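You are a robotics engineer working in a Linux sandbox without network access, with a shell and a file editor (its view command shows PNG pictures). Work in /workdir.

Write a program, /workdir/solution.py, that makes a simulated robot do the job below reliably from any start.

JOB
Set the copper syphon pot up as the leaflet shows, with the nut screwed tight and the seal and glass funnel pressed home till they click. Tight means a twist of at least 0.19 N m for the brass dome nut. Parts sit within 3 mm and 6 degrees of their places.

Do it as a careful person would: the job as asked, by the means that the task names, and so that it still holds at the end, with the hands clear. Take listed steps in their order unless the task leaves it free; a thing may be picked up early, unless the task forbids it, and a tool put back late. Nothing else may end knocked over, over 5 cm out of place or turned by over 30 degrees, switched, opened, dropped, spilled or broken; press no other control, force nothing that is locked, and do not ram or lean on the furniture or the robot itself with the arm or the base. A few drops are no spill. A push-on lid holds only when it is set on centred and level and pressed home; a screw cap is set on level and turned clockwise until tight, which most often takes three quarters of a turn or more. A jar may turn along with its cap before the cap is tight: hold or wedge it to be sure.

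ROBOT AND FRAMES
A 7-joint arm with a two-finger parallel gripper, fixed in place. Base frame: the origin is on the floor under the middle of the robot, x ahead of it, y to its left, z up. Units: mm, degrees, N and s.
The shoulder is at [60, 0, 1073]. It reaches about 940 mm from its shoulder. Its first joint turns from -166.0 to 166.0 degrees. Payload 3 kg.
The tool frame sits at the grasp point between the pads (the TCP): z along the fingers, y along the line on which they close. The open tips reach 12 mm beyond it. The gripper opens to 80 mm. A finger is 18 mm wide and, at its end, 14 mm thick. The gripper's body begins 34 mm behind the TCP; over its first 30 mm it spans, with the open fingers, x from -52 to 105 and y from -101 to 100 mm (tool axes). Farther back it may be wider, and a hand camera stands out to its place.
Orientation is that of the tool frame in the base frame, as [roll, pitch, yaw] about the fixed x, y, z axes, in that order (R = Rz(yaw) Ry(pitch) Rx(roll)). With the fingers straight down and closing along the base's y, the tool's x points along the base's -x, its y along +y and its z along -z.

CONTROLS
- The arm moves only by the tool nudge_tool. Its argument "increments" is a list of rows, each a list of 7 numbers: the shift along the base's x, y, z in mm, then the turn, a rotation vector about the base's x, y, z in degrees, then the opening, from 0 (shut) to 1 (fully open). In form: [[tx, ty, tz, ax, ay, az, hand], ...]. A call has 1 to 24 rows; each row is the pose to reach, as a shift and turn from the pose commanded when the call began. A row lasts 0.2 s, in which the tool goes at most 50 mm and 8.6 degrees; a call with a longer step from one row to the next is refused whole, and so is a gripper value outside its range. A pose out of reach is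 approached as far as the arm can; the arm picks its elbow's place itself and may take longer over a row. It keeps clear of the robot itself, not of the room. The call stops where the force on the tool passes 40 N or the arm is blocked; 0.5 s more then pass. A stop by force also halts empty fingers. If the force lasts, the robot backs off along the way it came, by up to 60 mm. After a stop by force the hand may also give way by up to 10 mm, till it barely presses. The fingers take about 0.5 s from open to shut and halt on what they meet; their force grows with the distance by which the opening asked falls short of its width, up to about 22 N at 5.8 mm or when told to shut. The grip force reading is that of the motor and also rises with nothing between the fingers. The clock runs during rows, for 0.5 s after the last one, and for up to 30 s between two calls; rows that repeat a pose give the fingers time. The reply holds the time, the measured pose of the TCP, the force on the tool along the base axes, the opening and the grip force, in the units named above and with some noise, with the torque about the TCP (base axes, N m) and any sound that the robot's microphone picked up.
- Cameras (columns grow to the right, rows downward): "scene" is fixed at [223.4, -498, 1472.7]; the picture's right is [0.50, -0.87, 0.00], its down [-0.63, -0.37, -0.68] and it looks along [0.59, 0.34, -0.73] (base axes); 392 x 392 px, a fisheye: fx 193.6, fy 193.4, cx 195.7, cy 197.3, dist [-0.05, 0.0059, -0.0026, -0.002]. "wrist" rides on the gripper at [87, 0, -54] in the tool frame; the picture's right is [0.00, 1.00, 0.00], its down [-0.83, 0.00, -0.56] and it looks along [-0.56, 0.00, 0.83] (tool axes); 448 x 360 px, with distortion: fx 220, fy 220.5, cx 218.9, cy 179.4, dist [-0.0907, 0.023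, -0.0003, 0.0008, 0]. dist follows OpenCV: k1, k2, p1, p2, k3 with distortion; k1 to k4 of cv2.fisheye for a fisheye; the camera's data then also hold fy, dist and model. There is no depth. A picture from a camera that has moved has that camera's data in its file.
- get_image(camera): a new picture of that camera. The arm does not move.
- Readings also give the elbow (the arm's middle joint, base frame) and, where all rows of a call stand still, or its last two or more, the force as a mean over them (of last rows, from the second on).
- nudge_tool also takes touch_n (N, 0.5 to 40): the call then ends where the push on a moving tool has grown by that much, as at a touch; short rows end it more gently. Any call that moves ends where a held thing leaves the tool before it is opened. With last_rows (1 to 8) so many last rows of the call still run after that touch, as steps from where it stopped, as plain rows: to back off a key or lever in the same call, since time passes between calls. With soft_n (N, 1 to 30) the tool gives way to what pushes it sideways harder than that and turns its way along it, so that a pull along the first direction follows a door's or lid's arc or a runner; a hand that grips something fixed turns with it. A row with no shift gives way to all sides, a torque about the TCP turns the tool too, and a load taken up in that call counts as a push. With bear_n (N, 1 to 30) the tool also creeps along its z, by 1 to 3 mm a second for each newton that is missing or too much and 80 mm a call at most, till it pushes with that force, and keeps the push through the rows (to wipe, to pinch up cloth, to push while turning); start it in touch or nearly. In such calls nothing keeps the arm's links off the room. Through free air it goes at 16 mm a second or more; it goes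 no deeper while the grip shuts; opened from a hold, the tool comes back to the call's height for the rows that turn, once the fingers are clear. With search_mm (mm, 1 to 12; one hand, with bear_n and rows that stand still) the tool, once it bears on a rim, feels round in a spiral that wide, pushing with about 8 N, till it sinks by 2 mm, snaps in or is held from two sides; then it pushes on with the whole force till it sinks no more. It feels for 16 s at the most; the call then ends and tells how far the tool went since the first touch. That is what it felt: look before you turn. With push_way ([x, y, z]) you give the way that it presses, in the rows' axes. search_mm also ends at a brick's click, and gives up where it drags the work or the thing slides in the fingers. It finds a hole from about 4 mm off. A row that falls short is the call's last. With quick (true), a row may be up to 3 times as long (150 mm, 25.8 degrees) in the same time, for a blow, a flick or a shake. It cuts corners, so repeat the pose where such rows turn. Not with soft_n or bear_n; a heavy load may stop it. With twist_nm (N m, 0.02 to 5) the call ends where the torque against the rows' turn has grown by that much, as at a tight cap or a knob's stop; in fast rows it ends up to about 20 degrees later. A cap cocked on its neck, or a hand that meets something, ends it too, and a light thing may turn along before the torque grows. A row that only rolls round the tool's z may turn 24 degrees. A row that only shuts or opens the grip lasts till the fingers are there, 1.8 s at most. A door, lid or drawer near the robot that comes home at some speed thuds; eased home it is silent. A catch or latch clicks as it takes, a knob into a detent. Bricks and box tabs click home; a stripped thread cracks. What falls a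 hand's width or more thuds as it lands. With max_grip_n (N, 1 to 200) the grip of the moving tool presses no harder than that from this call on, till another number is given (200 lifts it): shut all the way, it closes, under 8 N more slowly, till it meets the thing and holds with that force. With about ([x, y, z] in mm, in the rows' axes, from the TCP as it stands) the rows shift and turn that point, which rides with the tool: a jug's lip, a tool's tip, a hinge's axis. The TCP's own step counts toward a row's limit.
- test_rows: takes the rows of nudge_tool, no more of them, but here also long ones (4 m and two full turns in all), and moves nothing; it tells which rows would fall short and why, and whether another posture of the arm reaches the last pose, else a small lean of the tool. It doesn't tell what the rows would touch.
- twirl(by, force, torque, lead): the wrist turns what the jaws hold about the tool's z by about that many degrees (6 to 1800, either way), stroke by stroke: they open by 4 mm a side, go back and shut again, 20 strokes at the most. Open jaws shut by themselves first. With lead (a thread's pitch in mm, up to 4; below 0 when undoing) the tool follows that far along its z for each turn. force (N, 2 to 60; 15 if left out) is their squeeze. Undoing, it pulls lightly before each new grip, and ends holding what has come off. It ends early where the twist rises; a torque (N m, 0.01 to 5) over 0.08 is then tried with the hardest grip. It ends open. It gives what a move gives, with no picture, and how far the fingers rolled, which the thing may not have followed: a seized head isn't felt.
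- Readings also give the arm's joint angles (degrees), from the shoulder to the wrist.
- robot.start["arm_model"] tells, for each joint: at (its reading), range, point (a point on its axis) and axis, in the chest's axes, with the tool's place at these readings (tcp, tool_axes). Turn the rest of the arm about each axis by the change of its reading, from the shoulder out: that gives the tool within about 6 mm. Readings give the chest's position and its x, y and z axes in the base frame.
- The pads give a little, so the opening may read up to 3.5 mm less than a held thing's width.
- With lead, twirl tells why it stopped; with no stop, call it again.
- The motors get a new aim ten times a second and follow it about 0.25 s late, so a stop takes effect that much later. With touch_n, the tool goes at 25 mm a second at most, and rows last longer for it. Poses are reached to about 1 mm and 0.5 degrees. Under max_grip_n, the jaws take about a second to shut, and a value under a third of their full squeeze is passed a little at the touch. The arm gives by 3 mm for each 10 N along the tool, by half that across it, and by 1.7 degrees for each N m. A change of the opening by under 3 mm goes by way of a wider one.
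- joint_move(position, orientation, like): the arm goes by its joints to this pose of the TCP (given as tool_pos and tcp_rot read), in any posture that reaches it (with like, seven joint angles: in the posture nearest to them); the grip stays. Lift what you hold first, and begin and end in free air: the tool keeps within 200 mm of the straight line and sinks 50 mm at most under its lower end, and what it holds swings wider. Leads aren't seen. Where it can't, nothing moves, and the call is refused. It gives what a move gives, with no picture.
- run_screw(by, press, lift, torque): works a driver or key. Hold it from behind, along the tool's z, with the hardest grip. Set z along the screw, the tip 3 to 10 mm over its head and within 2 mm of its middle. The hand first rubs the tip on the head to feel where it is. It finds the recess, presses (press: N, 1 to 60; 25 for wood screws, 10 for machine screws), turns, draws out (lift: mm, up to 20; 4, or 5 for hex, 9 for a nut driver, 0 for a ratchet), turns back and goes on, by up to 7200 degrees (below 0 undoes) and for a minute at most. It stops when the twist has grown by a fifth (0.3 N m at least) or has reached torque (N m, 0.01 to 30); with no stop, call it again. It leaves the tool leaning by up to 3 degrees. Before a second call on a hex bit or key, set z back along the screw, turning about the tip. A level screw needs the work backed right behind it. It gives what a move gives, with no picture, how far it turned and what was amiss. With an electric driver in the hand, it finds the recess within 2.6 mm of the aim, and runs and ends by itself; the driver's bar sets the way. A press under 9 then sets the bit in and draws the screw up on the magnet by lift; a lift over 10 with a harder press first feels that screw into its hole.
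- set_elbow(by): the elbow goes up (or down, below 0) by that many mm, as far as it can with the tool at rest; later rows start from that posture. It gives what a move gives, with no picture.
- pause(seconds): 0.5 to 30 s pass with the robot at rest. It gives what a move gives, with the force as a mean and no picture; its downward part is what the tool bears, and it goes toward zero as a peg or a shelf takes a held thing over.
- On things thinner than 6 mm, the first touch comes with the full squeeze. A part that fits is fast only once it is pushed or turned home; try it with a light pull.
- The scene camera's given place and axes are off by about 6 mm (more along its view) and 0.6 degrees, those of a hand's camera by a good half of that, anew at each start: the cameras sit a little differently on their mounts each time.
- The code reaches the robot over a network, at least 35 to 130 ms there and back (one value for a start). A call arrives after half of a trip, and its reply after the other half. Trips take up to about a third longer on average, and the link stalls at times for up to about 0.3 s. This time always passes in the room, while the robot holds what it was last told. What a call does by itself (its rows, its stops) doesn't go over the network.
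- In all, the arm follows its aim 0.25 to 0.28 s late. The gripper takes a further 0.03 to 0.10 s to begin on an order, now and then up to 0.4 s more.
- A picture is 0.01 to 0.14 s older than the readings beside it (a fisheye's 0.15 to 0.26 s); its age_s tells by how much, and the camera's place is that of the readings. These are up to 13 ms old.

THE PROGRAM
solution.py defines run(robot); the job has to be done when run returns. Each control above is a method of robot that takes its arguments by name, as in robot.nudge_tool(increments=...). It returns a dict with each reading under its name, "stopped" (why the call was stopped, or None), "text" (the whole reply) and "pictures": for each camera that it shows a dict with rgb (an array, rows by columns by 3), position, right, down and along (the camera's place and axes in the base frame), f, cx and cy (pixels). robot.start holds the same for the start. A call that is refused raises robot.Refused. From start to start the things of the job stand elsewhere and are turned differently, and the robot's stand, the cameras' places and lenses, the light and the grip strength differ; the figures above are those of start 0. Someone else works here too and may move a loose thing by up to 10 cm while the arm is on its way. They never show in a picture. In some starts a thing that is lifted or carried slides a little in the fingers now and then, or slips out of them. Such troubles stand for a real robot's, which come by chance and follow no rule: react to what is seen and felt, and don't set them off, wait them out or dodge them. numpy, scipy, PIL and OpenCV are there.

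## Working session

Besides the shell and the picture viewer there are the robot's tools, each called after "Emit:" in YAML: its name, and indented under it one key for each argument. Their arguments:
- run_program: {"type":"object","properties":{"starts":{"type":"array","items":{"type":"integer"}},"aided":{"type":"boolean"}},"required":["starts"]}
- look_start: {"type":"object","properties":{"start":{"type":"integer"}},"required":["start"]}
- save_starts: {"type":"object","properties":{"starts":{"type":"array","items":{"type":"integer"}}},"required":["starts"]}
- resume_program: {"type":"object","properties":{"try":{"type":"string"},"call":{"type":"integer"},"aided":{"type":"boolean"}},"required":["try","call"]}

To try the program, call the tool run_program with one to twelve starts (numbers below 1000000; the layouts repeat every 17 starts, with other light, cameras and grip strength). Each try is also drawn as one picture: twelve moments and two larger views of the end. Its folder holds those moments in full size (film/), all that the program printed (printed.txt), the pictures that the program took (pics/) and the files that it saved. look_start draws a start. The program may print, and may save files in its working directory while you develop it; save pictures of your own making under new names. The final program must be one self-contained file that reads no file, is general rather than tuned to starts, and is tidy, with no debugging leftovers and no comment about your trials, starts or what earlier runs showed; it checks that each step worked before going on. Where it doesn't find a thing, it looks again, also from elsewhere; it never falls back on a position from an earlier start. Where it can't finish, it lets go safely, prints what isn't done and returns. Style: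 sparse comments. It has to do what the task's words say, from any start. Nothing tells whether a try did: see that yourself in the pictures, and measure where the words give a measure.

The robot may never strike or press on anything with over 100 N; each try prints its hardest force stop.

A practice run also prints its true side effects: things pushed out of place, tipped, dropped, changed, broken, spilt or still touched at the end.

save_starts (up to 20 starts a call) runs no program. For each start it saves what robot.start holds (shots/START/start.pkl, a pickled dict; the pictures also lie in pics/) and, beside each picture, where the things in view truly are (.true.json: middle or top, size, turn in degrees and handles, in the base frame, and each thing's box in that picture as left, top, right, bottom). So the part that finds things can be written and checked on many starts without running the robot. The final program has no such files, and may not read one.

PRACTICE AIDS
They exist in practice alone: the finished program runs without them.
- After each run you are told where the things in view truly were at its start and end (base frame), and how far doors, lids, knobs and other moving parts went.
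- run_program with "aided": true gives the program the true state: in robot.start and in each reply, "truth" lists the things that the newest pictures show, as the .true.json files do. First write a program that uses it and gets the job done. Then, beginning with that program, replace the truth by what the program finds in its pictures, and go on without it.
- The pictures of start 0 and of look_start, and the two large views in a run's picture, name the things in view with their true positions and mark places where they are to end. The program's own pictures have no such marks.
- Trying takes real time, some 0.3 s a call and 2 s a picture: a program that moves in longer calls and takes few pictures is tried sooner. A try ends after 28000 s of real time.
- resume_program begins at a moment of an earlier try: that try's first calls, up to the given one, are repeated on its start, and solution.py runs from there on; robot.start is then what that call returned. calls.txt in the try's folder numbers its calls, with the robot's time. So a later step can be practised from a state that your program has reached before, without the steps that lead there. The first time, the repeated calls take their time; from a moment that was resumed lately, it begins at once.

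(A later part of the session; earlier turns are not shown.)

Emit:
run_program:
  starts: [54,55,56,57,58,59,60,61,62,63,64,65]
  aided: true

```text
start 54: the program ran to its end; ended at 1197 s after 470 calls; force stops 0; side effects: none; picture: runs/037_start54/film.png
truly, at the start (base frame, mm): copper spirit burner middle [644.0, 399.0, 769.0], turned -59.0 degrees; white wick holder middle [361.0, 715.0, 775.0], turned -32.0 degrees; steel snuffer middle [453.0, 361.0, 761.0], turned -23.0 degrees; steel windscreen middle [628.0, 264.0, 777.0], turned -45.0 degrees; copper fork arm middle [363.0, 567.0, 754.0], turned -34.0 degrees; collared glass globe middle [435.0, 694.0, 818.0], turned -32.0 degrees; white cloth filter middle [298.0, 761.0, 803.0], turned -32.0 degrees; copper syphon lid middle [765.0, 347.0, 764.0], turned -41.0 degrees; round handled stirrer middle [422.0, 759.0, 823.0], turned -32.0 degrees; brass dome nut middle [453.0, 429.0, 761.0], turned -74.0 degrees; red rubber seal middle [516.0, 313.0, 760.0], turned -29.0 degrees; small glass funnel middle [368.0, 774.0, 877.0], turned -32.0 degrees; walnut syphon stand middle [535.0, 493.0, 854.0], turned -45.0 degrees
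truly, at the end (base frame, mm): copper spirit burner middle [548.0, 481.0, 782.0], turned 124.0 degrees; steel windscreen middle [548.0, 482.0, 814.0], turned 18.0 degrees; copper fork arm middle [524.0, 504.0, 944.0], turned -46.0 degrees; collared glass globe middle [548.0, 480.0, 905.0], turned -70.0 degrees; white cloth filter middle [548.0, 480.0, 1025.0], turned -59.0 degrees; copper syphon lid middle [548.0, 480.0, 1089.0], turned -28.0 degrees; round handled stirrer middle [610.0, 471.0, 838.0], turned 135.0 degrees; brass dome nut middle [495.0, 535.0, 960.0], turned -97.0 degrees; red rubber seal middle [548.0, 480.0, 960.0], turned -16.0 degrees; small glass funnel middle [548.0, 480.0, 977.0], turned -59.0 degrees; walnut syphon stand middle [535.0, 494.0, 854.0], turned -45.0 degrees
globe: it met something on the way in
globe: it is not found
globe: it is not found
The syphon pot is set up.

start 55: the program ran to its end; ended at 943 s after 443 calls; force stops 0; side effects: none; picture: runs/037_start55/film.png
truly, at the start (base frame, mm): copper spirit burner middle [623.0, 389.0, 769.0], turned -45.0 degrees; steel snuffer middle [423.0, 458.0, 761.0], turned -57.0 degrees; steel windscreen middle [632.0, 269.0, 777.0], turned -53.0 degrees; copper fork arm middle [338.0, 560.0, 754.0], turned -49.0 degrees; collared glass globe middle [475.0, 696.0, 818.0], turned -15.0 degrees; white cloth filter middle [324.0, 720.0, 803.0], turned -15.0 degrees; copper syphon lid middle [766.0, 356.0, 764.0], turned -55.0 degrees; brass dome nut middle [454.0, 404.0, 761.0], turned -42.0 degrees; red rubber seal middle [516.0, 356.0, 760.0], turned -29.0 degrees; small glass funnel middle [387.0, 753.0, 877.0], turned -15.0 degrees; walnut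 syphon stand middle [535.0, 493.0, 854.0], turned -45.0 degrees
truly, at the end (base frame, mm): steel windscreen middle [546.0, 483.0, 814.0], turned 10.0 degrees; copper fork arm middle [524.0, 507.0, 944.0], turned -49.0 degrees; collared glass globe middle [545.0, 481.0, 905.0], turned -97.0 degrees; white cloth filter middle [544.0, 480.0, 1025.0], turned -37.0 degrees; copper syphon lid middle [545.0, 481.0, 1089.0], turned -44.0 degrees; brass dome nut middle [495.0, 539.0, 960.0], turned -61.0 degrees; red rubber seal middle [545.0, 481.0, 960.0], turned -17.0 degrees; small glass funnel middle [545.0, 481.0, 977.0], turned -38.0 degrees; walnut syphon stand middle [535.0, 497.0, 854.0], turned -47.0 degrees
truly, parts that move: dial turns from 0 (shut) to 355 (open) degrees: 0 at the start, 0 to 0 on the way, 0 at the end
The syphon pot is set up.

start 56: the program ran to its end; ended at 909 s after 390 calls; force stops 0; side effects: none; picture: runs/037_start56/film.png
truly, at the start (base frame, mm): copper spirit burner middle [642.0, 405.0, 769.0], turned -43.0 degrees; white wick holder middle [374.0, 712.0, 775.0], turned -24.0 degrees; steel snuffer middle [518.0, 357.0, 761.0], turned -22.0 degrees; steel windscreen middle [654.0, 280.0, 777.0], turned -60.0 degrees; copper fork arm middle [300.0, 578.0, 754.0], turned -67.0 degrees; collared glass globe middle [450.0, 703.0, 818.0], turned -24.0 degrees; white cloth filter middle [305.0, 749.0, 803.0], turned -24.0 degrees; copper syphon lid middle [780.0, 361.0, 764.0], turned -26.0 degrees; round handled stirrer middle [428.0, 765.0, 823.0], turned -24.0 degrees; brass dome nut middle [403.0, 438.0, 761.0], turned -62.0 degrees; red rubber seal middle [472.0, 397.0, 760.0],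 turned -57.0 degrees; small glass funnel middle [372.0, 772.0, 877.0], turned -24.0 degrees
truly, at the end (base frame, mm): copper spirit burner middle [549.0, 484.0, 782.0], turned 140.0 degrees; steel windscreen middle [549.0, 484.0, 814.0], turned 2.0 degrees; copper fork arm middle [526.0, 507.0, 944.0], turned -48.0 degrees; collared glass globe middle [549.0, 481.0, 905.0], turned -71.0 degrees; white cloth filter middle [549.0, 481.0, 1025.0], turned -48.0 degrees; copper syphon lid middle [549.0, 481.0, 1089.0], turned -15.0 degrees; brass dome nut middle [497.0, 539.0, 960.0], turned -87.0 degrees; red rubber seal middle [549.0, 481.0, 960.0], turned -57.0 degrees; small glass funnel middle [549.0, 481.0, 977.0], turned -48.0 degrees; walnut syphon stand middle [537.0, 496.0, 854.0], turned -47.0 degrees
The syphon pot is set up.

start 57: the program ran to its end; ended at 939 s after 387 calls; force stops 0; side effects: none; picture: runs/037_start57/film.png
truly, at the start (base frame, mm): copper spirit burner middle [646.0, 405.0, 769.0], turned -23.0 degrees; steel snuffer middle [477.0, 387.0, 761.0], turned -12.0 degrees; steel windscreen middle [734.0, 279.0, 777.0], turned -54.0 degrees; copper fork arm middle [340.0, 538.0, 754.0], turned -24.0 degrees; collared glass globe middle [409.0, 664.0, 818.0], turned -47.0 degrees; white cloth filter middle [294.0, 765.0, 803.0], turned -47.0 degrees; copper syphon lid middle [772.0, 365.0, 764.0], turned -42.0 degrees; round handled stirrer middle [413.0, 731.0, 823.0], turned -47.0 degrees; brass dome nut middle [423.0, 421.0, 761.0], turned -56.0 degrees; red rubber seal middle [578.0, 317.0, 760.0], turned -60.0 degrees; small glass funnel middle [364.0, 759.0, 877.0], turned -47.0 degrees
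truly, at the end (base frame, mm): copper spirit burner middle [548.0, 482.0, 782.0], turned 39.0 degrees; steel windscreen middle [548.0, 482.0, 814.0], turned 8.0 degrees; copper fork arm middle [524.0, 504.0, 944.0], turned -48.0 degrees; collared glass globe middle [546.0, 480.0, 905.0], turned -72.0 degrees; white cloth filter middle [546.0, 480.0, 1025.0], turned -72.0 degrees; copper syphon lid middle [546.0, 480.0, 1089.0], turned -30.0 degrees; round handled stirrer middle [608.0, 469.0, 838.0], turned -46.0 degrees; brass dome nut middle [495.0, 536.0, 960.0], turned -79.0 degrees; red rubber seal middle [546.0, 480.0, 960.0], turned -49.0 degrees; small glass funnel middle [546.0, 480.0, 977.0], turned -72.0 degrees; walnut syphon stand middle [535.0, 494.0, 854.0], turned -46.0 degrees
The syphon pot is set up.

start 58: the program ran to its end; ended at 1136 s after 492 calls; force stops 0; side effects: none; picture: runs/037_start58/film.png
truly, at the start (base frame, mm): copper spirit burner middle [646.0, 394.0, 769.0], turned -43.0 degrees; white wick holder middle [344.0, 713.0, 775.0], turned -38.0 degrees; steel snuffer middle [441.0, 369.0, 761.0], turned -9.0 degrees; steel windscreen middle [658.0, 264.0, 777.0], turned -52.0 degrees; copper fork arm middle [332.0, 563.0, 754.0], turned -42.0 degrees; collared glass globe middle [416.0, 685.0, 818.0], turned -38.0 degrees; white cloth filter middle [286.0, 766.0, 803.0], turned -38.0 degrees; copper syphon lid middle [782.0, 377.0, 764.0], turned -41.0 degrees; round handled stirrer middle [409.0, 751.0, 823.0], turned -38.0 degrees; brass dome nut middle [389.0, 468.0, 761.0], turned -17.0 degrees; red rubber seal middle [592.0, 340.0, 760.0], turned -49.0 degrees; small glass funnel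 middle [357.0, 772.0, 877.0], turned -38.0 degrees; walnut syphon stand middle [535.0, 493.0, 854.0], turned -45.0 degrees
truly, at the end (base frame, mm): copper spirit burner middle [550.0, 484.0, 782.0], turned 54.0 degrees; steel windscreen middle [549.0, 483.0, 814.0], turned 10.0 degrees; copper fork arm middle [526.0, 506.0, 944.0], turned -49.0 degrees; collared glass globe middle [547.0, 482.0, 905.0], turned -73.0 degrees; white cloth filter middle [547.0, 482.0, 1025.0], turned -61.0 degrees; copper syphon lid middle [548.0, 481.0, 1089.0], turned -31.0 degrees; round handled stirrer middle [609.0, 471.0, 838.0], turned -48.0 degrees; brass dome nut middle [497.0, 539.0, 960.0], turned -38.0 degrees; red rubber seal middle [547.0, 482.0, 960.0], turned -61.0 degrees; small glass funnel middle [547.0, 482.0, 977.0], turned -61.0 degrees; walnut syphon stand middle [537.0, 496.0, 854.0], turned -47.0 degrees
seal: there is no room to set it in
seal: there is no room to set it in
seal: there is no room to set it in
The syphon pot is set up.

start 59: the program ran to its end; ended at 2292 s after 567 calls; force stops 0; side effects: none; picture: runs/037_start59/film.png
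truly, at the start (base frame, mm): copper spirit burner middle [636.0, 381.0, 769.0], turned -43.0 degrees; steel snuffer middle [430.0, 434.0, 761.0], turned -40.0 degrees; steel windscreen middle [690.0, 311.0, 777.0], turned -24.0 degrees; copper fork arm middle [351.0, 620.0, 754.0], turned -36.0 degrees; collared glass globe middle [479.0, 672.0, 818.0], turned -36.0 degrees; white cloth filter middle [347.0, 749.0, 803.0], turned -36.0 degrees; copper syphon lid middle [747.0, 387.0, 764.0], turned -45.0 degrees; brass dome nut middle [410.0, 545.0, 761.0], turned -50.0 degrees; red rubber seal middle [483.0, 375.0, 760.0], turned -40.0 degrees; small glass funnel middle [417.0, 757.0, 877.0], turned -36.0 degrees; walnut syphon stand middle [535.0, 493.0, 854.0], turned -45.0 degrees
truly, at the end (base frame, mm): copper spirit burner middle [535.0, 489.0, 782.0], turned 127.0 degrees; steel snuffer middle [534.0, 489.0, 822.0], turned -3.0 degrees; steel windscreen middle [534.0, 490.0, 814.0], turned 28.0 degrees; copper fork arm middle [517.0, 516.0, 944.0], turned -60.0 degrees; collared glass globe middle [479.0, 672.0, 818.0], turned -36.0 degrees; white cloth filter middle [347.0, 749.0, 803.0], turned -36.0 degrees; copper syphon lid middle [747.0, 387.0, 764.0], turned -45.0 degrees; round handled stirrer middle [470.0, 738.0, 823.0], turned -36.0 degrees; brass dome nut middle [495.0, 553.0, 960.0], turned -71.0 degrees; red rubber seal middle [483.0, 375.0, 760.0], turned -40.0 degrees; small glass funnel middle [417.0, 757.0, 877.0], turned -36.0 degrees; walnut syphon stand middle [526.0, 504.0, 854.0], turned -58.0 degrees
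nut: it is not on the post
nut: it is not found
nut: it is not found
nut: it is not found
nut: it is not found
nut: it is not found
Stopped: the nut would not go in its place. Not done: nut, globe, seal, funnel, filter, lid, stirrer.

start 60: the program ran to its end; ended at 1088 s after 490 calls; force stops 0; side effects: none; picture: runs/037_start60/film.png
truly, at the start (base frame, mm): copper spirit burner middle [637.0, 380.0, 769.0], turned -49.0 degrees; white wick holder middle [407.0, 717.0, 775.0], turned -21.0 degrees; steel snuffer middle [484.0, 325.0, 761.0], turned -65.0 degrees; steel windscreen middle [697.0, 260.0, 777.0], turned -61.0 degrees; copper fork arm middle [339.0, 605.0, 754.0], turned -58.0 degrees; collared glass globe middle [484.0, 711.0, 818.0], turned -21.0 degrees; white cloth filter middle [336.0, 751.0, 803.0], turned -21.0 degrees; copper syphon lid middle [753.0, 369.0, 764.0], turned -43.0 degrees; brass dome nut middle [473.0, 423.0, 761.0], turned -62.0 degrees; red rubber seal middle [583.0, 295.0, 760.0], turned -42.0 degrees; small glass funnel middle [402.0, 777.0, 877.0], turned -21.0 degrees
truly, at the end (base frame, mm): steel windscreen middle [550.0, 483.0, 814.0], turned 1.0 degrees; copper fork arm middle [526.0, 507.0, 944.0], turned -48.0 degrees; collared glass globe middle [548.0, 482.0, 905.0], turned -72.0 degrees; white cloth filter middle [548.0, 482.0, 1025.0], turned -43.0 degrees; copper syphon lid middle [548.0, 482.0, 1089.0], turned -32.0 degrees; brass dome nut middle [497.0, 539.0, 960.0], turned -83.0 degrees; red rubber seal middle [548.0, 482.0, 960.0], turned -32.0 degrees; small glass funnel middle [548.0, 482.0, 977.0], turned -34.0 degrees; walnut syphon stand middle [537.0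, 496.0, 854.0], turned -47.0 degrees
truly, parts that move: dial turns from 0 (shut) to 355 (open) degrees: 0 at the start, 0 to 0 on the way, 0 at the end
burner: it slipped out of the fingers
seal: there is no room to set it in
seal: there is no room to set it in
seal: there is no room to set it in
The syphon pot is set up.

start 61: the program ran to its end; ended at 2005 s after 521 calls; force stops 0; side effects: none; picture: runs/037_start61/film.png
truly, at the start (base frame, mm): copper spirit burner middle [644.0, 379.0, 769.0], turned -46.0 degrees; white wick holder middle [370.0, 691.0, 775.0], turned -64.0 degrees; steel snuffer middle [497.0, 349.0, 761.0], turned -12.0 degrees; steel windscreen middle [696.0, 248.0, 777.0], turned -19.0 degrees; copper fork arm middle [304.0, 547.0, 754.0], turned -64.0 degrees; collared glass globe middle [422.0, 634.0, 818.0], turned -64.0 degrees; white cloth filter middle [340.0, 763.0, 803.0], turned -64.0 degrees; copper syphon lid middle [778.0, 340.0, 764.0], turned -41.0 degrees; round handled stirrer middle [445.0, 697.0, 823.0], turned -64.0 degrees; brass dome nut middle [434.0, 415.0, 761.0], turned -39.0 degrees; red rubber seal middle [547.0, 300.0, 760.0], turned -13.0 degrees; small glass funnel middle [406.0, 738.0, 877.0], turned -64.0 degrees; walnut syphon stand middle [535.0, 493.0, 854.0], turned -45.0 degrees
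truly, at the end (base frame, mm): copper spirit burner middle [559.0, 502.0, 782.0], turned 48.0 degrees; steel snuffer middle [559.0, 501.0, 822.0], turned 23.0 degrees; steel windscreen middle [560.0, 502.0, 814.0], turned 27.0 degrees; copper fork arm middle [542.0, 530.0, 944.0], turned -65.0 degrees; collared glass globe middle [422.0, 634.0, 818.0], turned -64.0 degrees; white cloth filter middle [340.0, 763.0, 803.0], turned -63.0 degrees; copper syphon lid middle [778.0, 340.0, 764.0], turned -41.0 degrees; round handled stirrer middle [445.0, 697.0, 823.0], turned -64.0 degrees; brass dome nut middle [524.0, 569.0, 960.0], turned -74.0 degrees; red rubber seal middle [547.0, 300.0, 760.0], turned -13.0 degrees; small glass funnel middle [406.0, 738.0, 877.0], turned -64.0 degrees; walnut syphon stand middle [550.0, 517.0, 854.0], turned -63.0 degrees
nut: it is not on the post
nut: it is not found
nut: the arm fell short
nut: it is not found
nut: it is not found
nut: it is not found
Stopped: the nut would not go in its place. Not done: nut, globe, seal, funnel, filter, lid, stirrer.

start 62: the program ran to its end; ended at 1261 s after 529 calls; force stops 0; side effects: none; picture: runs/037_start62/film.png
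truly, at the start (base frame, mm): copper spirit burner middle [622.0, 384.0, 769.0], turned -39.0 degrees; white wick holder middle [364.0, 687.0, 775.0], turned -26.0 degrees; steel snuffer middle [499.0, 363.0, 761.0], turned -68.0 degrees; steel windscreen middle [677.0, 272.0, 777.0], turned -12.0 degrees; copper fork arm middle [343.0, 530.0, 754.0], turned -43.0 degrees; collared glass globe middle [440.0, 674.0, 818.0], turned -26.0 degrees; white cloth filter middle [296.0, 726.0, 803.0], turned -26.0 degrees; copper syphon lid middle [742.0, 390.0, 764.0], turned -52.0 degrees; round handled stirrer middle [419.0, 738.0, 823.0], turned -26.0 degrees; brass dome nut middle [444.0, 395.0, 761.0], turned -41.0 degrees; red rubber seal middle [590.0, 307.0, 760.0], turned -30.0 degrees; small glass funnel middle [364.0, 747.0, 877.0], turned -26.0 degrees
truly, at the end (base frame, mm): steel windscreen middle [548.0, 481.0, 814.0], turned 52.0 degrees; copper fork arm middle [524.0, 504.0, 944.0], turned -47.0 degrees; collared glass globe middle [546.0, 479.0, 905.0], turned -72.0 degrees; white cloth filter middle [547.0, 479.0, 1025.0], turned -52.0 degrees; copper syphon lid middle [547.0, 479.0, 1089.0], turned -39.0 degrees; round handled stirrer middle [608.0, 470.0, 838.0], turned 135.0 degrees; brass dome nut middle [494.0, 535.0, 960.0], turned -62.0 degrees; red rubber seal middle [546.0, 479.0, 960.0], turned -19.0 degrees; small glass funnel middle [546.0, 479.0, 977.0], turned -47.0 degrees; walnut syphon stand middle [535.0, 494.0, 854.0], turned -45.0 degrees
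seal: there is no room to set it in
seal: there is no room to set it in
seal: there is no room to set it in
funnel: it does not go in
funnel: it is not found
funnel: it is not found
The syphon pot is set up.

start 63: the program ran to its end; ended at 905 s after 388 calls; force stops 0; side effects: none; picture: runs/037_start63/film.png
truly, at the start (base frame, mm): copper spirit burner middle [637.0, 379.0, 769.0], turned -44.0 degrees; steel snuffer middle [398.0, 413.0, 761.0], turned -39.0 degrees; steel windscreen middle [698.0, 267.0, 777.0], turned -71.0 degrees; copper fork arm middle [314.0, 582.0, 754.0], turned -46.0 degrees; collared glass globe middle [463.0, 656.0, 818.0], turned -40.0 degrees; white cloth filter middle [337.0, 742.0, 803.0], turned -40.0 degrees; copper syphon lid middle [753.0, 370.0, 764.0], turned -41.0 degrees; round handled stirrer middle [459.0, 723.0, 823.0], turned -40.0 degrees; brass dome nut middle [429.0, 464.0, 761.0], turned -64.0 degrees; red rubber seal middle [526.0, 324.0, 760.0], turned -68.0 degrees; small glass funnel middle [407.0, 745.0, 877.0], turned -40.0 degrees
truly, at the end (base frame, mm): copper spirit burner middle [549.0, 482.0, 782.0], turned 42.0 degrees; steel windscreen middle [549.0, 482.0, 814.0], turned -9.0 degrees; copper fork arm middle [524.0, 505.0, 944.0], turned -48.0 degrees; collared glass globe middle [547.0, 480.0, 905.0], turned -72.0 degrees; white cloth filter middle [547.0, 479.0, 1025.0], turned -60.0 degrees; copper syphon lid middle [547.0, 479.0, 1089.0], turned -29.0 degrees; round handled stirrer middle [609.0, 470.0, 838.0], turned 135.0 degrees; brass dome nut middle [495.0, 537.0, 960.0], turned -92.0 degrees; red rubber seal middle [547.0, 480.0, 960.0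], turned -66.0 degrees; small glass funnel middle [547.0, 480.0, 977.0], turned -60.0 degrees; walnut syphon stand middle [535.0, 495.0, 854.0], turned -46.0 degrees
truly, parts that move: dial turns from 0 (shut) to 355 (open) degrees: 0 at the start, 0 to 0 on the way, 0 at the end
The syphon pot is set up.

start 64: the program ran to its end; ended at 936 s after 402 calls; force stops 0; side effects: none; picture: runs/037_start64/film.png
truly, at the start (base frame, mm): copper spirit burner middle [644.0, 412.0, 769.0], turned -47.0 degrees; steel snuffer middle [477.0, 345.0, 761.0], turned -63.0 degrees; steel windscreen middle [630.0, 281.0, 777.0], turned -72.0 degrees; copper fork arm middle [319.0, 592.0, 754.0], turned -37.0 degrees; collared glass globe middle [401.0, 664.0, 818.0], turned -44.0 degrees; white cloth filter middle [280.0, 757.0, 803.0], turned -44.0 degrees; copper syphon lid middle [739.0, 378.0, 764.0], turned -45.0 degrees; round handled stirrer middle [401.0, 730.0, 823.0], turned -44.0 degrees; brass dome nut middle [436.0, 430.0, 761.0], turned -64.0 degrees; red rubber seal middle [527.0, 323.0, 760.0], turned -38.0 degrees; small glass funnel middle [351.0, 756.0, 877.0], turned -44.0 degrees
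truly, at the end (base frame, mm): copper spirit burner middle [548.0, 481.0, 782.0], turned 135.0 degrees; steel windscreen middle [548.0, 481.0, 814.0], turned -8.0 degrees; copper fork arm middle [523.0, 503.0, 944.0], turned -48.0 degrees; collared glass globe middle [545.0, 478.0, 905.0], turned -72.0 degrees; white cloth filter middle [544.0, 478.0, 1025.0], turned -59.0 degrees; copper syphon lid middle [544.0, 479.0, 1089.0], turned -32.0 degrees; brass dome nut middle [494.0, 535.0, 960.0], turned -99.0 degrees; red rubber seal middle [545.0, 478.0, 960.0], turned -26.0 degrees; small glass funnel middle [545.0, 478.0, 977.0], turned -71.0 degrees; walnut syphon stand middle [535.0, 493.0, 854.0], turned -45.0 degrees
The syphon pot is set up.

start 65: the program ran to its end; ended at 909 s after 397 calls; force stops 0; side effects: none; picture: runs/037_start65/film.png
truly, at the start (base frame, mm): copper spirit burner middle [648.0, 410.0, 769.0], turned -43.0 degrees; steel snuffer middle [475.0, 426.0, 761.0], turned -60.0 degrees; steel windscreen middle [642.0, 259.0, 777.0], turned -67.0 degrees; copper fork arm middle [332.0, 534.0, 754.0], turned -57.0 degrees; collared glass globe middle [432.0, 622.0, 818.0], turned -46.0 degrees; white cloth filter middle [314.0, 720.0, 803.0], turned -46.0 degrees; copper syphon lid middle [768.0, 353.0, 764.0], turned -27.0 degrees; round handled stirrer middle [434.0, 689.0, 823.0], turned -46.0 degrees; brass dome nut middle [430.0, 390.0, 761.0], turned -80.0 degrees; red rubber seal middle [494.0, 349.0, 760.0], turned -47.0 degrees; small glass funnel middle [385.0, 716.0, 877.0], turned -46.0 degrees
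truly, at the end (base frame, mm): steel windscreen middle [548.0, 480.0, 814.0], turned -4.0 degrees; copper fork arm middle [524.0, 504.0, 944.0], turned -47.0 degrees; collared glass globe middle [546.0, 480.0, 905.0], turned -107.0 degrees; white cloth filter middle [546.0, 480.0, 1025.0], turned -58.0 degrees; copper syphon lid middle [546.0, 480.0, 1089.0], turned -13.0 degrees; brass dome nut middle [495.0, 536.0, 960.0], turned -104.0 degrees; red rubber seal middle [546.0, 480.0, 960.0], turned -34.0 degrees; small glass funnel middle [546.0, 480.0, 977.0], turned -70.0 degrees; walnut syphon stand middle [535.0, 494.0, 854.0], turned -46.0 degrees
The syphon pot is set up.
```

```bash
cd /workdir; N=5 python3 dev/sum.py 037 | cut -c1-200; for s in 59 61; do sed -n '/nut place/,/REGROUP/p' runs/037_start$s/log.txt | cut -c1-210; done
```

```text
037_start54 real 1927 grip 39.80 nut .21 .15 .22 d51 search sti | The syphon pot is set up.
  globe REGROU s36 [246] == globe REGROUP globe: it met something on the way in t 655.80
  globe REGROU s38 [253] see stand NONE q 0.26
  globe REGROU s39 [257] see stand NONE q 0.26
  globe REGROU s40 [261] see stand NONE q 0.29
  globe REGROU s40 [261] == globe REGROUP globe: it is not found t 710.30
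037_start55 real 1483 grip 20.20 nut .17 .11 .13 .10 .07 .15 .17 .17 .14 .09 .21 .13 .17 .17 .11 .05 .15 .28 d66 search | The syphon pot is set up.
037_start56 real 1485 grip 34.00 nut .20 .29 d63 search | The syphon pot is set up.
037_start57 real 1504 grip 23.00 nut .14 .11 .07 .00 .12 .33 d62 search | The syphon pot is set up.
  snuffer pick s14 [81] see snuffer NONE q 0.00
  snuffer pick s16 [87] see snuffer NONE q
037_start58 real 1692 grip 23.00 nut .12 .16 .08 .12 .06 .16 .18 .23 d60 search for fun | The syphon pot is set up.
  snuffer pick s14 [86] see snuffer NONE q 0.01
  snuffer pick s16 [92] see snuffer NONE q
  seal REGROUP s44 [305] == seal REGROUP seal: there is no room to set it in t 771.50
  seal REGROUP s46 [311] == seal REGROUP seal: there is no room to set it in t 781.50
  seal REGROUP s48 [317] == seal REGROUP seal: there is no room to set it in t 791.60
037_start59 real 3632 grip 23.30 nut .15 .21 .12 .16 .11 .16 .21 .20 .19 .13 .19 .00 -.07 .00 .00 -.01 -.02 .03 .03 .09 search for | Stopped: the nut would not go in its place. Not done: nut, globe, s
  nut place s30 [231] {} [494.4 530.3 963.3] F [-2.8 -3.1 0.2] w 0.00 stopped in row 2: the held thing left the tool; the commanded pose is
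  nut REGROUP  s30 [240] == nut REGROUP nut: it is not on the post t 656.20
  nut REGROUP  s32 [247] see nut NONE q 0.16 0.20
  nut REGROUP  s33 [251] see nut NONE q 0.11 0.17
  nut REGROUP  s42 [285] see nut NONE q 0.16 0.13
037_start60 real 1656 grip 21.80 nut .16 .15 .07 .06 .04 .12 .16 .35 d56 search | The syphon pot is set up.
  burner pick s7 [35] {} [636.9 380.8 813.8] F [-1.0 -0.1 -0.7] w 0.20 stopped in row 6: the held thing left the tool; the commanded pose is
  burner REGRO s7 [35] == burner REGROUP burner: it slipped out of the fingers t 95.60
  burner REGRO s9 [42] see burner NONE q
  seal REGROUP s45 [303] == seal REGROUP seal: there is no room to set it in t 723.50
  seal REGROUP s47 [309] == seal REGROUP seal: there is no room to set it in t 734.60
037_start61 real 3405 grip  nut search wic | Stopped: the nut would not go in its place. Not done: nut, globe, seal
  nut REGROUP  s31 [226] == nut REGROUP nut: it is not on the post t 592.90
  nut REGROUP  s33 [233] see nut NONE q 0.16 0.13
  nut REGROUP  s34 [237] see nut NONE q 0.16 0.10
  nut REGROUP  s50 [292] see nut NONE q 0.15 0.08
  nut REGROUP  s55 [313] == nut REGROUP nut: it is not found t 1018.70
037_start62 real 1998 grip 39.80 nut .33 d62 search glo fun | The syphon pot is set up.
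  seal REGROUP s39 [276] == seal REGROUP seal: there is no room to set it in t 672.50
  seal REGROUP s41 [282] == seal REGROUP seal: there is no room to set it in t 683.00
  seal REGROUP s43 [288] == seal REGROUP seal: there is no room to set it in t 692.90
  seal REGROUP s45 [304] see seal NONE q
  funnel place s54 [350] hold err [1.4 3.0 0.5] tilt 0.1/0 [71.5 0.5 186.4] q 0.33 0.31 0.22 0.19 0.37 0.31 0.27
037_start63 real 1358 grip 37.70 nut .17 .23 d52 search | The syphon pot is set up.
037_start64 real 1480 grip 24.20 nut .23 d45 search | The syphon pot is set up.
037_start65 real 1433 grip 42.40 nut .26 d67 search glo sti | The syphon pot is set up.
[169] == nut place  t 340.40
[171]   shot 30
[172] hold err [0.4, 0.2, 0.4] tilt 0.3/0 [0.3, -0.1, 14.6] q 0.72 0.72 0.72 0.08 0.74 0.74 0.08
[172] follow stand err [0.2, -0.5, 2.6] tilt 0.0/0 yaw -45.1/-45.0 q 0.56
[174]    nudge_tool {'touch_n': 3} [494.8, 534.2, 971.2] F [1.3, -0.7, 0.9] w 24.70 stopped in row 7: the force on the tool changed by as much as was aske  
[174] depth 7.60 off [0.5, 0.3]
[174] depth after 7.60
[175]    nudge_tool {'bear_n': 5} [494.7, 534.2, 971.2] F [1.57, 1.15, 4.16] w 24.70   
[176]    nudge_tool {'bear_n': 6} [494.4, 533.5, 970.9] F [0.1, -1.3, 5.5] w 24.70   
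[176] roll -84.30 moment 0.00 grip 30.60 q7 93.90 [494.4, 533.5, 970.9]
[178] nut yaw before -119.00
[179]    twirl {'by': 1000, 'force': 20, 'torque': 0.22, 'lead': 1.25} [494.4, 534.0, 966.9] F [-0.04, 0.02, -0.07] w 39.10   910.00
[181]    twirl {'by': 1000, 'force': 20, 'torque': 0.22, 'lead': 1.25} [493.8, 533.8, 962.7] F [0.09, 0.14, -0.01] w 38.80   1000.00
[186]    twirl {'by': 1000, 'force': 20, 'torque': 0.22, 'lead': 1.25} [493.1, 533.6, 965.8] F [-0.01, -0.1, -0.19] w 39.60 the twist at the wrist rose to the torque asked for  664.00
[189] roll -100.00 moment -0.01 grip 0.10 q7 66.70 [494.8, 533.5, 963.6]
[192] roll -100.00 moment -0.01 grip 0.00 q7 69.60 [494.2, 533.6, 964.1]
[197] roll -100.00 moment -0.03 grip 0.10 q7 70.10 [494.1, 534.1, 964.5]
[200] roll -3.00 moment 0.15 grip 30.20 q7 -21.60 [494.1, 533.5, 963.5]
[201] roll -3.00 moment 0.21 grip 30.20 q7 -18.80 [493.9, 533.2, 963.5]
[202] roll -3.00 moment 0.12 grip 30.20 q7 -15.90 [493.8, 533.3, 963.5]
[203] roll -3.00 moment 0.16 grip 30.20 q7 -13.00 [493.7, 533.4, 963.6]
[204] roll -3.00 moment 0.11 grip 30.50 q7 -10.10 [493.5, 533.3, 963.6]
[205] roll -3.00 moment 0.16 grip 30.20 q7 -7.70 [493.6, 533.8, 963.7]
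[206] roll -3.00 moment 0.21 grip 30.50 q7 -4.80 [493.5, 533.9, 963.8]
[207] roll -3.00 moment 0.20 grip 30.00 q7 -1.80 [493.4, 533.9, 963.8]
[208] roll -3.00 moment 0.19 grip 30.20 q7 1.10 [493.0, 533.6, 963.7]
[209] roll -3.00 moment 0.13 grip 29.70 q7 3.70 [493.2, 534.1, 963.8]
[214] roll -100.00 moment 0.01 grip 0.10 q7 66.00 [494.2, 533.9, 964.1]
[217] roll -100.00 moment -0.02 grip 0.00 q7 69.80 [494.7, 532.7, 963.5]
[221] roll -100.00 moment 0.06 grip 2.90 q7 70.20 [493.7, 535.4, 965.0]
[227] roll -3.00 moment 0.19 grip 30.60 q7 -22.10 [496.9, 532.5, 964.3]
[228] roll -3.00 moment 0.00 grip 30.10 q7 -18.80 [496.4, 532.5, 964.4]
[229] roll -3.00 moment -0.07 grip 29.80 q7 -15.80 [497.1, 532.2, 963.5]
[230] roll -3.00 moment 0.00 grip 30.30 q7 -13.50 [496.8, 532.1, 963.4]
[231]    nudge_tool {} [494.4, 530.3, 963.3] F [-2.8, -3.1, 0.2] w 0.00 stopped in row 2: the held thing left the tool; the commanded pose is   
[231] roll -3.00 moment 0.00 grip 23.30 q7 -10.40 [494.4, 530.3, 963.3]
[232] roll -3.00 moment -0.01 grip 23.70 q7 -7.80 [494.3, 530.7, 963.5]
[233] roll -3.00 moment -0.02 grip 23.80 q7 -4.80 [494.3, 530.8, 963.1]
[234] roll -3.00 moment 0.03 grip 23.40 q7 -2.20 [493.9, 531.1, 962.7]
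[235] roll -3.00 moment 0.03 grip 23.60 q7 0.60 [493.8, 531.0, 962.6]
[236] roll -3.00 moment 0.09 grip 23.30 q7 3.30 [494.2, 531.6, 962.8]
[240] == nut REGROUP nut: it is not on the post t 656.20
[187] == nut place  t 366.70
[189]   shot 30
[190] hold err [0.4, 0.3, 0.4] tilt 0.2/0 [1.1, -0.1, 15.0] q 0.73 0.73 0.73 0.09 0.75 0.75 0.09
[190] follow stand err [0.8, 0.1, 2.6] tilt 0.0/0 yaw -45.0/-45.0 q 0.62
[192]    nudge_tool {'touch_n': 3} [496.3, 536.0, 973.7] F [-0.5, -0.7, -0.7] w 25.10 stopped in row 6: the force on the tool changed by as much as was aske  
[192] depth 9.70 off [0.7, 1.1]
[193]   shot 31
[194] hold err [0.4, 1.0, -0.1] tilt 2.2/5 [1.7, -0.1, 15.6] q 0.33 0.50 0.50 0.18 0.59 0.59 0.18
[195]    nudge_tool {'bear_n': 3} [495.5, 535.7, 972.2] F [-1.01, -0.87, 1.85] w 25.00   
[195] depth after 7.58
[196]    nudge_tool {'bear_n': 5} [495.5, 535.7, 972.2] F [-0.64, -0.6, 4.35] w 25.20   
[197]    nudge_tool {'bear_n': 6} [497.0, 534.2, 972.2] F [0.3, -6.6, 5.5] w 25.00   
[197] roll -85.70 moment -0.01 grip 25.90 q7 94.10 [497.0, 534.2, 972.2]
[200] nut yaw before -121.00
[201]    twirl {'by': 1000, 'force': 20, 'torque': 0.22, 'lead': 1.25} [494.0, 534.0, 969.7] F [-0.07, 0.14, 0.05] w 38.80   1000.00
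[204]    twirl {'by': 1000, 'force': 20, 'torque': 0.22, 'lead': 1.25} [494.2, 535.0, 966.4] F [0.01, 0.0, -0.17] w 38.80   990.00
[209]    twirl {'by': 1000, 'force': 20, 'torque': 0.22, 'lead': 1.25} [494.2, 534.4, 966.5] F [0.07, 0.11, 0.22] w 38.50 the twist at the wrist rose to the torque asked for  131.00
[212] roll -100.00 moment 0.02 grip 0.00 q7 66.00 [496.3, 533.3, 963.1]
[215] roll -100.00 moment 0.00 grip 1.20 q7 70.30 [495.8, 534.3, 964.6]
[222] roll -100.00 moment 0.26 grip 1.70 q7 69.60 [492.9, 537.2, 964.2]
[226] == nut REGROUP nut: it is not on the post t 592.90
```

```bash
cd /workdir && cat dev/calls.py; python3 dev/calls.py 037_start61 209 226 m | cut -c1-175; echo; python3 dev/calls.py 037_start59 186 200 m | cut -c1-175;python3 dev/calls.py 037_start59 210 227 m | cut -c1-175
```

```text
import pickle,sys,numpy as np
r,a,b=sys.argv[1],int(sys.argv[2]),int(sys.argv[3])
C=pickle.load(open(f'/workdir/runs/{r}/calls.pkl','rb'))
for i in range(a-1,min(b,len(C))):
    n,l,kw,x=C[i]
    if 'tool_pos' in x:
        inc=kw.get('increments'); o={k:v for k,v in kw.items() if k not in('increments','push_way','seconds','position','orientation','like')}
        print(i+1,n[:5],len(inc) if inc else '',np.round(inc[-1][:6],1).tolist() if inc else '',o or '',x['time_s'],x['tool_pos'],'w',x['width'],'F',np.round(x.get('mean force',x['wrist_force']),1).tolist(),*([x['moment'],x['tcp_rot'],np.round(x['joint angles']).tolist()] if len(sys.argv)>4 else []),(x['stopped'] or '')[:60],x.get('heard') or '')
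209 twirl   {'by': 1000, 'force': 20, 'torque': 0.22, 'lead': 1.25} 559.0 [494.2, 534.4, 966.5] w 38.5 F [0.1, 0.1, 0.2] [0.02, 0.0, -0.03] [179.7, 1.2, -128.1] [36.0, 31.0, 1
210 nudge 8 [2.2, -0.8, -2.5, -1.2, 0.1, 35.2]  561.2 [497.0, 533.4, 963.2] w 43.8 F [0.6, 0.5, 0.1] [0.0, -0.03, -0.01] [-180.0, -0.1, -92.9] [31.0, 33.0, 24.0, 91.0, -15.0, 
211 nudge 3 [0.0, 0.0, 0.0, 0.0, 0.0, 0.0]  562.6 [494.5, 534.3, 963.2] w 25.3 F [-2.6, 0.8, 0.2] [0.01, 0.07, 0.0] [179.9, -0.1, -92.8] [31.0, 33.0, 24.0, 91.0, -15.0, 59.0, 
212 nudge 5 [0.0, 0.0, 0.0, 0.0, -0.0, -100.0]  564.7 [496.3, 533.3, 963.1] w 43.8 F [-0.2, 0.6, 0.0] [0.01, -0.01, 0.02] [179.9, -0.1, 167.2] [44.0, 31.0, 8.0, 91.0, -4.0, 58
213 nudge 20 [0.1, 0.3, 0.9, -0.0, -0.2, 96.0]  569.3 [496.2, 533.1, 964.6] w 43.8 F [0.5, -0.5, 0.2] [0.01, 0.0, 0.0] [-179.8, -0.1, -97.0] [32.0, 32.0, 23.0, 91.0, -14.0, 59
214 nudge 3 [0.0, 0.0, 0.0, 0.0, 0.0, 0.0]  570.7 [497.6, 533.5, 964.5] w 24.8 F [3.2, 1.6, -0.0] [0.06, -0.02, 0.03] [-179.8, -0.1, -97.1] [32.0, 33.0, 23.0, 91.0, -14.0, 59.
215 nudge 5 [0.0, 0.0, 0.0, 0.0, -0.0, -100.0]  572.8 [495.8, 534.3, 964.6] w 43.7 F [0.4, 2.6, -0.1] [-0.06, 0.0, 0.0] [-180.0, 0.1, 162.9] [45.0, 31.0, 7.0, 91.0, -4.0, 58.0
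216 nudge 21 [0.6, -0.7, -0.6, -0.1, 0.1, 100.3]  577.6 [497.1, 533.2, 964.0] w 43.2 F [-0.2, 0.0, 1.0] [-0.03, -0.01, 0.01] [-179.7, 0.0, -96.8] [32.0, 33.0, 23.0, 91.0, -14.
217 nudge 2 [-0.4, 0.2, -0.0, 0.0, 0.3, 0.0]  578.5 [497.2, 533.2, 964.2] w 43.2 F [0.0, -0.7, -0.5] [-0.01, -0.01, -0.03] [179.5, 0.0, -96.9] [32.0, 33.0, 23.0, 91.0, -14.0, 
218 nudge 2 [-0.5, 0.2, -0.1, -0.1, -0.5, 0.1]  579.5 [496.4, 532.5, 964.1] w 43.2 F [0.2, -0.1, 1.0] [-0.03, -0.01, -0.03] [-179.7, 0.0, -96.4] [32.0, 32.0, 23.0, 91.0, -14.0
219 nudge 2 [0.0, 0.8, -0.1, 0.0, 0.3, -0.4]  580.5 [495.7, 533.4, 963.9] w 43.2 F [-0.4, 0.3, 0.0] [0.03, -0.01, 0.0] [-179.7, 0.0, -96.9] [32.0, 32.0, 23.0, 91.0, -14.0, 59.
220 nudge 2 [0.4, 0.1, 0.1, 0.0, 0.3, 0.1]  581.5 [496.6, 534.1, 964.1] w 43.2 F [-0.8, 0.1, 0.0] [0.03, 0.03, 0.02] [179.5, 0.0, -96.9] [32.0, 33.0, 23.0, 91.0, -14.0, 60.0, 
221 nudge 3 [0.0, 0.0, 0.0, 0.0, 0.0, 0.0]  582.9 [499.1, 533.0, 964.7] w 24.8 F [4.3, -0.1, 0.5] [0.01, 0.04, 0.03] [179.7, 0.2, -97.0] [32.0, 33.0, 23.0, 91.0, -14.0, 60.0, 
222 nudge 5 [0.0, 0.0, 0.0, 0.0, -0.0, -100.0]  585.0 [492.9, 537.2, 964.2] w 44.0 F [-5.0, 5.3, -0.6] [-0.02, -0.01, 0.26] [179.7, -0.1, 163.8] [45.0, 31.0, 7.0, 91.0, -4.0, 
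223 nudge 20 [3.5, -3.6, -0.2, -0.2, -0.3, 99.6]  589.6 [500.0, 531.2, 963.8] w 43.2 F [0.1, -0.1, 0.8] [0.01, -0.04, 0.0] [-179.8, -0.1, -97.3] [32.0, 33.0, 23.0, 91.0, -14.0
224 nudge 2 [-3.3, 2.2, 0.2, 0.1, 0.2, 0.7]  590.6 [495.6, 533.1, 964.5] w 43.2 F [0.0, 0.4, -0.2] [0.01, 0.0, 0.01] [180.0, 0.1, -96.6] [32.0, 32.0, 23.0, 91.0, -14.0, 59.0, 
225 nudge 2 [0.5, 0.3, -0.3, -0.1, 0.0, -0.0]  591.5 [496.2, 533.7, 964.7] w 43.2 F [-0.3, 0.1, -0.4] [-0.01, 0.02, 0.01] [179.9, 0.1, -96.6] [32.0, 33.0, 23.0, 91.0, -14.0, 5
226 nudge 3 [0.0, 0.0, 0.0, 0.0, 0.0, 0.0]  592.9 [496.2, 533.7, 964.8] w 0.3 F [-0.1, 0.3, -0.1] [-0.02, 0.0, 0.02] [179.9, 0.1, -96.6] [32.0, 33.0, 23.0, 91.0, -14.0, 59.0, 

186 twirl   {'by': 1000, 'force': 20, 'torque': 0.22, 'lead': 1.25} 564.9 [493.1, 533.6, 965.8] w 39.6 F [-0.0, -0.1, -0.2] [0.0, 0.0, -0.03] [179.7, 1.0, -132.3] [37.0, 31.0,
187 nudge 8 [1.3, -0.1, -1.8, -1.1, 0.1, 39.1]  567.0 [494.4, 533.2, 964.1] w 43.6 F [0.4, 0.2, -0.2] [-0.01, 0.01, -0.01] [-179.7, -0.1, -93.3] [32.0, 32.0, 23.0, 92.0, -15.0
188 nudge 3 [0.0, 0.0, 0.0, 0.0, 0.0, 0.0]  568.4 [493.5, 533.6, 964.0] w 24.9 F [-1.1, 1.7, -0.1] [-0.01, 0.0, 0.05] [-179.8, -0.1, -93.2] [32.0, 32.0, 23.0, 92.0, -14.0, 59.
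189 nudge 5 [0.0, 0.0, 0.0, 0.0, -0.0, -100.0]  570.5 [494.8, 533.5, 963.6] w 43.7 F [0.2, 0.3, 0.6] [-0.01, 0.01, -0.01] [-179.8, 0.0, 166.7] [45.0, 31.0, 7.0, 91.0, -4.0, 58
190 nudge 20 [-0.4, 0.0, 0.4, 0.2, 0.1, 96.7]  575.0 [494.7, 533.0, 964.6] w 43.7 F [0.1, 0.8, -0.4] [0.02, -0.03, 0.01] [-179.9, -0.1, -96.7] [32.0, 32.0, 23.0, 91.0, -14.0, 
191 nudge 3 [0.0, 0.0, 0.0, 0.0, 0.0, 0.0]  576.4 [493.5, 534.0, 964.7] w 24.8 F [-0.8, 1.6, 0.1] [0.04, 0.06, 0.03] [-180.0, 0.0, -96.3] [32.0, 32.0, 23.0, 91.0, -14.0, 59.0,
192 nudge 5 [0.0, 0.0, 0.0, 0.0, -0.0, -100.0]  578.5 [494.2, 533.6, 964.1] w 43.5 F [0.1, 0.3, -0.4] [0.01, -0.01, -0.01] [180.0, 0.0, 163.5] [45.0, 30.0, 7.0, 92.0, -4.0, 58
193 nudge 20 [0.2, -0.1, -0.1, -0.0, -0.0, 99.6]  583.1 [494.4, 532.7, 964.1] w 43.5 F [0.9, -1.0, 0.6] [-0.02, -0.03, 0.01] [-179.9, -0.2, -96.8] [32.0, 32.0, 23.0, 91.0, -14
194 nudge 2 [0.0, 0.5, -0.1, 0.2, 0.1, -0.1]  584.0 [495.3, 533.4, 963.8] w 43.5 F [0.3, 0.4, -0.5] [-0.01, 0.0, 0.03] [179.8, 0.2, -96.9] [32.0, 32.0, 23.0, 91.0, -14.0, 59.0
195 nudge 2 [-0.6, 0.1, 0.1, -0.2, -0.2, -0.0]  585.0 [494.1, 533.7, 963.9] w 43.5 F [-0.6, -0.8, -1.0] [0.02, 0.01, -0.03] [-179.9, -0.2, -96.8] [32.0, 32.0, 23.0, 91.0, -14.
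196 nudge 3 [0.0, 0.0, 0.0, 0.0, 0.0, 0.0]  586.4 [493.8, 533.8, 964.0] w 25.0 F [-0.8, 0.1, 0.1] [0.03, 0.15, -0.03] [-180.0, -0.2, -96.8] [32.0, 32.0, 23.0, 91.0, -14.0, 59.
197 nudge 5 [0.0, 0.0, 0.0, 0.0, 0.0, -100.0]  588.5 [494.1, 534.1, 964.5] w 43.3 F [-0.3, -0.4, 0.1] [0.03, -0.02, -0.03] [-180.0, 0.0, 163.0] [45.0, 30.0, 7.0, 92.0, -4.0, 5
198 nudge 21 [0.3, -0.6, -0.5, 0.0, 0.0, 100.1]  593.2 [494.3, 533.3, 963.6] w 43.3 F [-0.2, 0.0, -0.5] [-0.05, 0.02, 0.01] [-179.8, -0.1, -96.9] [32.0, 32.0, 23.0, 92.0, -14.
199 nudge 3 [0.0, 0.0, 0.0, 0.0, 0.0, 0.0]  594.6 [494.2, 533.1, 963.5] w 24.6 F [0.9, 0.3, 0.2] [0.01, 0.06, 0.02] [-179.8, -0.1, -96.8] [32.0, 32.0, 23.0, 92.0, -14.0, 59.0,
200 nudge 2 [0.0, 0.0, 0.0, 0.0, -0.0, -3.0]  595.6 [494.1, 533.5, 963.5] w 24.7 F [0.5, 0.4, -0.2] [0.02, 0.09, 0.15] [-179.9, -0.1, -99.4] [32.0, 32.0, 22.0, 91.0, -14.0, 59
210 nudge 3 [0.0, 0.0, 0.0, 0.0, 0.0, 0.0]  607.6 [493.1, 534.0, 962.6] w 43.7 F [-0.2, 0.1, -0.1] [0.0, -0.02, 0.0] [180.0, -0.1, -127.0] [36.0, 32.0, 18.0, 92.0, -11.0, 59.0
211 nudge 7 [1.3, -0.5, 1.4, 0.1, -0.0, 34.3]  609.5 [495.5, 532.6, 965.5] w 43.7 F [0.5, -0.3, 0.5] [0.04, 0.03, 0.02] [-179.9, -0.1, -92.8] [31.0, 32.0, 24.0, 91.0, -14.0, 5
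212 nudge 2 [-0.9, 0.7, -1.2, 0.1, 0.1, 0.1]  610.5 [494.3, 532.9, 964.4] w 43.7 F [-0.4, -0.6, -0.3] [-0.02, -0.02, -0.01] [-179.9, -0.1, -92.8] [32.0, 32.0, 24.0, 92.0, -14.
213 nudge 3 [0.0, 0.0, 0.0, 0.0, 0.0, 0.0]  611.9 [494.5, 532.9, 964.4] w 24.7 F [0.2, -0.1, 0.3] [-0.01, -0.07, 0.01] [179.9, 0.0, -92.3] [31.0, 32.0, 24.0, 91.0, -14.0, 59.0
214 nudge 5 [0.0, 0.0, 0.0, -0.0, 0.0, -100.0]  614.0 [494.2, 533.9, 964.1] w 43.9 F [0.1, 0.7, 0.5] [0.01, -0.01, 0.01] [179.7, 0.1, 167.5] [45.0, 30.0, 7.0, 92.0, -4.0, 58.0
215 nudge 20 [0.2, -0.4, -0.1, -0.3, -0.1, 96.0]  618.5 [494.5, 533.8, 963.9] w 43.9 F [0.0, 0.6, 0.0] [-0.02, 0.01, 0.01] [-179.8, 0.0, -96.7] [32.0, 32.0, 23.0, 92.0, -14.0,
216 nudge 3 [0.0, 0.0, 0.0, 0.0, 0.0, 0.0]  619.9 [494.3, 534.0, 963.8] w 24.7 F [-0.9, 0.5, 0.1] [0.0, -0.13, 0.07] [-179.8, 0.0, -96.7] [32.0, 32.0, 23.0, 92.0, -14.0, 59.0,
217 nudge 5 [0.0, 0.0, 0.0, -0.0, -0.0, -100.0]  622.0 [494.7, 532.7, 963.5] w 43.7 F [-0.1, 0.8, 0.4] [-0.01, 0.01, -0.02] [-179.6, 0.2, 163.5] [45.0, 30.0, 7.0, 92.0, -4.0, 
218 nudge 20 [-0.3, 0.8, 0.5, 0.3, 0.4, 99.8]  626.6 [494.0, 534.5, 964.5] w 43.7 F [0.0, -0.2, 0.1] [0.0, 0.01, 0.0] [179.7, -0.3, -96.7] [32.0, 33.0, 23.0, 91.0, -14.0, 60.0
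219 nudge 2 [0.3, -0.7, -0.4, 0.3, -0.3, -0.0]  627.5 [494.4, 533.5, 964.3] w 43.7 F [-0.1, -0.5, 0.2] [-0.01, 0.02, 0.02] [-179.9, 0.1, -96.7] [32.0, 32.0, 23.0, 91.0, -14.0,
220 nudge 3 [0.0, 0.0, 0.0, 0.0, 0.0, 0.0]  628.9 [496.2, 533.5, 964.6] w 25.0 F [3.6, 0.8, 0.0] [-0.07, -0.04, 0.09] [-179.9, 0.1, -96.8] [32.0, 32.0, 23.0, 91.0, -14.0, 59.0
221 nudge 5 [0.0, 0.0, 0.0, 0.0, -0.0, -100.0]  631.0 [493.7, 535.4, 965.0] w 43.7 F [0.2, 5.3, 1.7] [0.02, -0.04, 0.06] [179.9, 0.1, 163.2] [45.0, 30.0, 7.0, 91.0, -4.0, 58.0
222 nudge 21 [0.7, -1.9, -1.0, -0.2, 0.0, 100.2]  635.8 [494.9, 531.7, 963.1] w 43.3 F [-0.3, -0.3, -1.1] [-0.01, 0.03, 0.01] [-179.9, 0.2, -96.6] [32.0, 32.0, 23.0, 92.0, -14
223 nudge 2 [-0.4, 1.5, 0.7, -0.2, 0.1, 0.0]  636.7 [494.7, 533.6, 964.3] w 43.3 F [0.2, -0.1, 0.6] [-0.04, -0.03, 0.0] [-179.6, -0.2, -96.6] [32.0, 32.0, 23.0, 91.0, -14.0, 5
224 nudge 2 [-0.2, -0.1, -0.2, 0.2, 0.4, -0.0]  637.7 [495.1, 533.4, 964.2] w 43.3 F [0.4, 0.9, -0.2] [-0.02, 0.0, -0.02] [179.7, -0.1, -96.6] [32.0, 33.0, 23.0, 91.0, -14.0, 
225 nudge 2 [-0.4, 0.1, -0.1, 0.1, -0.3, 0.0]  638.7 [494.3, 533.2, 964.0] w 43.3 F [0.0, -0.1, 0.3] [0.0, 0.0, 0.04] [-179.9, 0.2, -96.6] [32.0, 32.0, 23.0, 92.0, -14.0, 59.0
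226 nudge 3 [0.0, 0.0, 0.0, 0.0, 0.0, 0.0]  640.0 [497.3, 532.2, 964.4] w 24.7 F [4.5, 0.4, 1.2] [0.04, -0.02, 0.02] [-179.9, 0.1, -96.8] [32.0, 32.0, 23.0, 91.0, -14.0, 59.0,
227 nudge 2 [0.0, 0.0, 0.0, 0.0, 0.0, -3.0]  641.0 [496.9, 532.5, 964.3] w 24.7 F [5.2, 0.3, 1.0] [0.06, -0.07, 0.19] [-179.6, 0.2, -99.1] [32.0, 32.0, 22.0, 92.0, -14.0, 59.0
```

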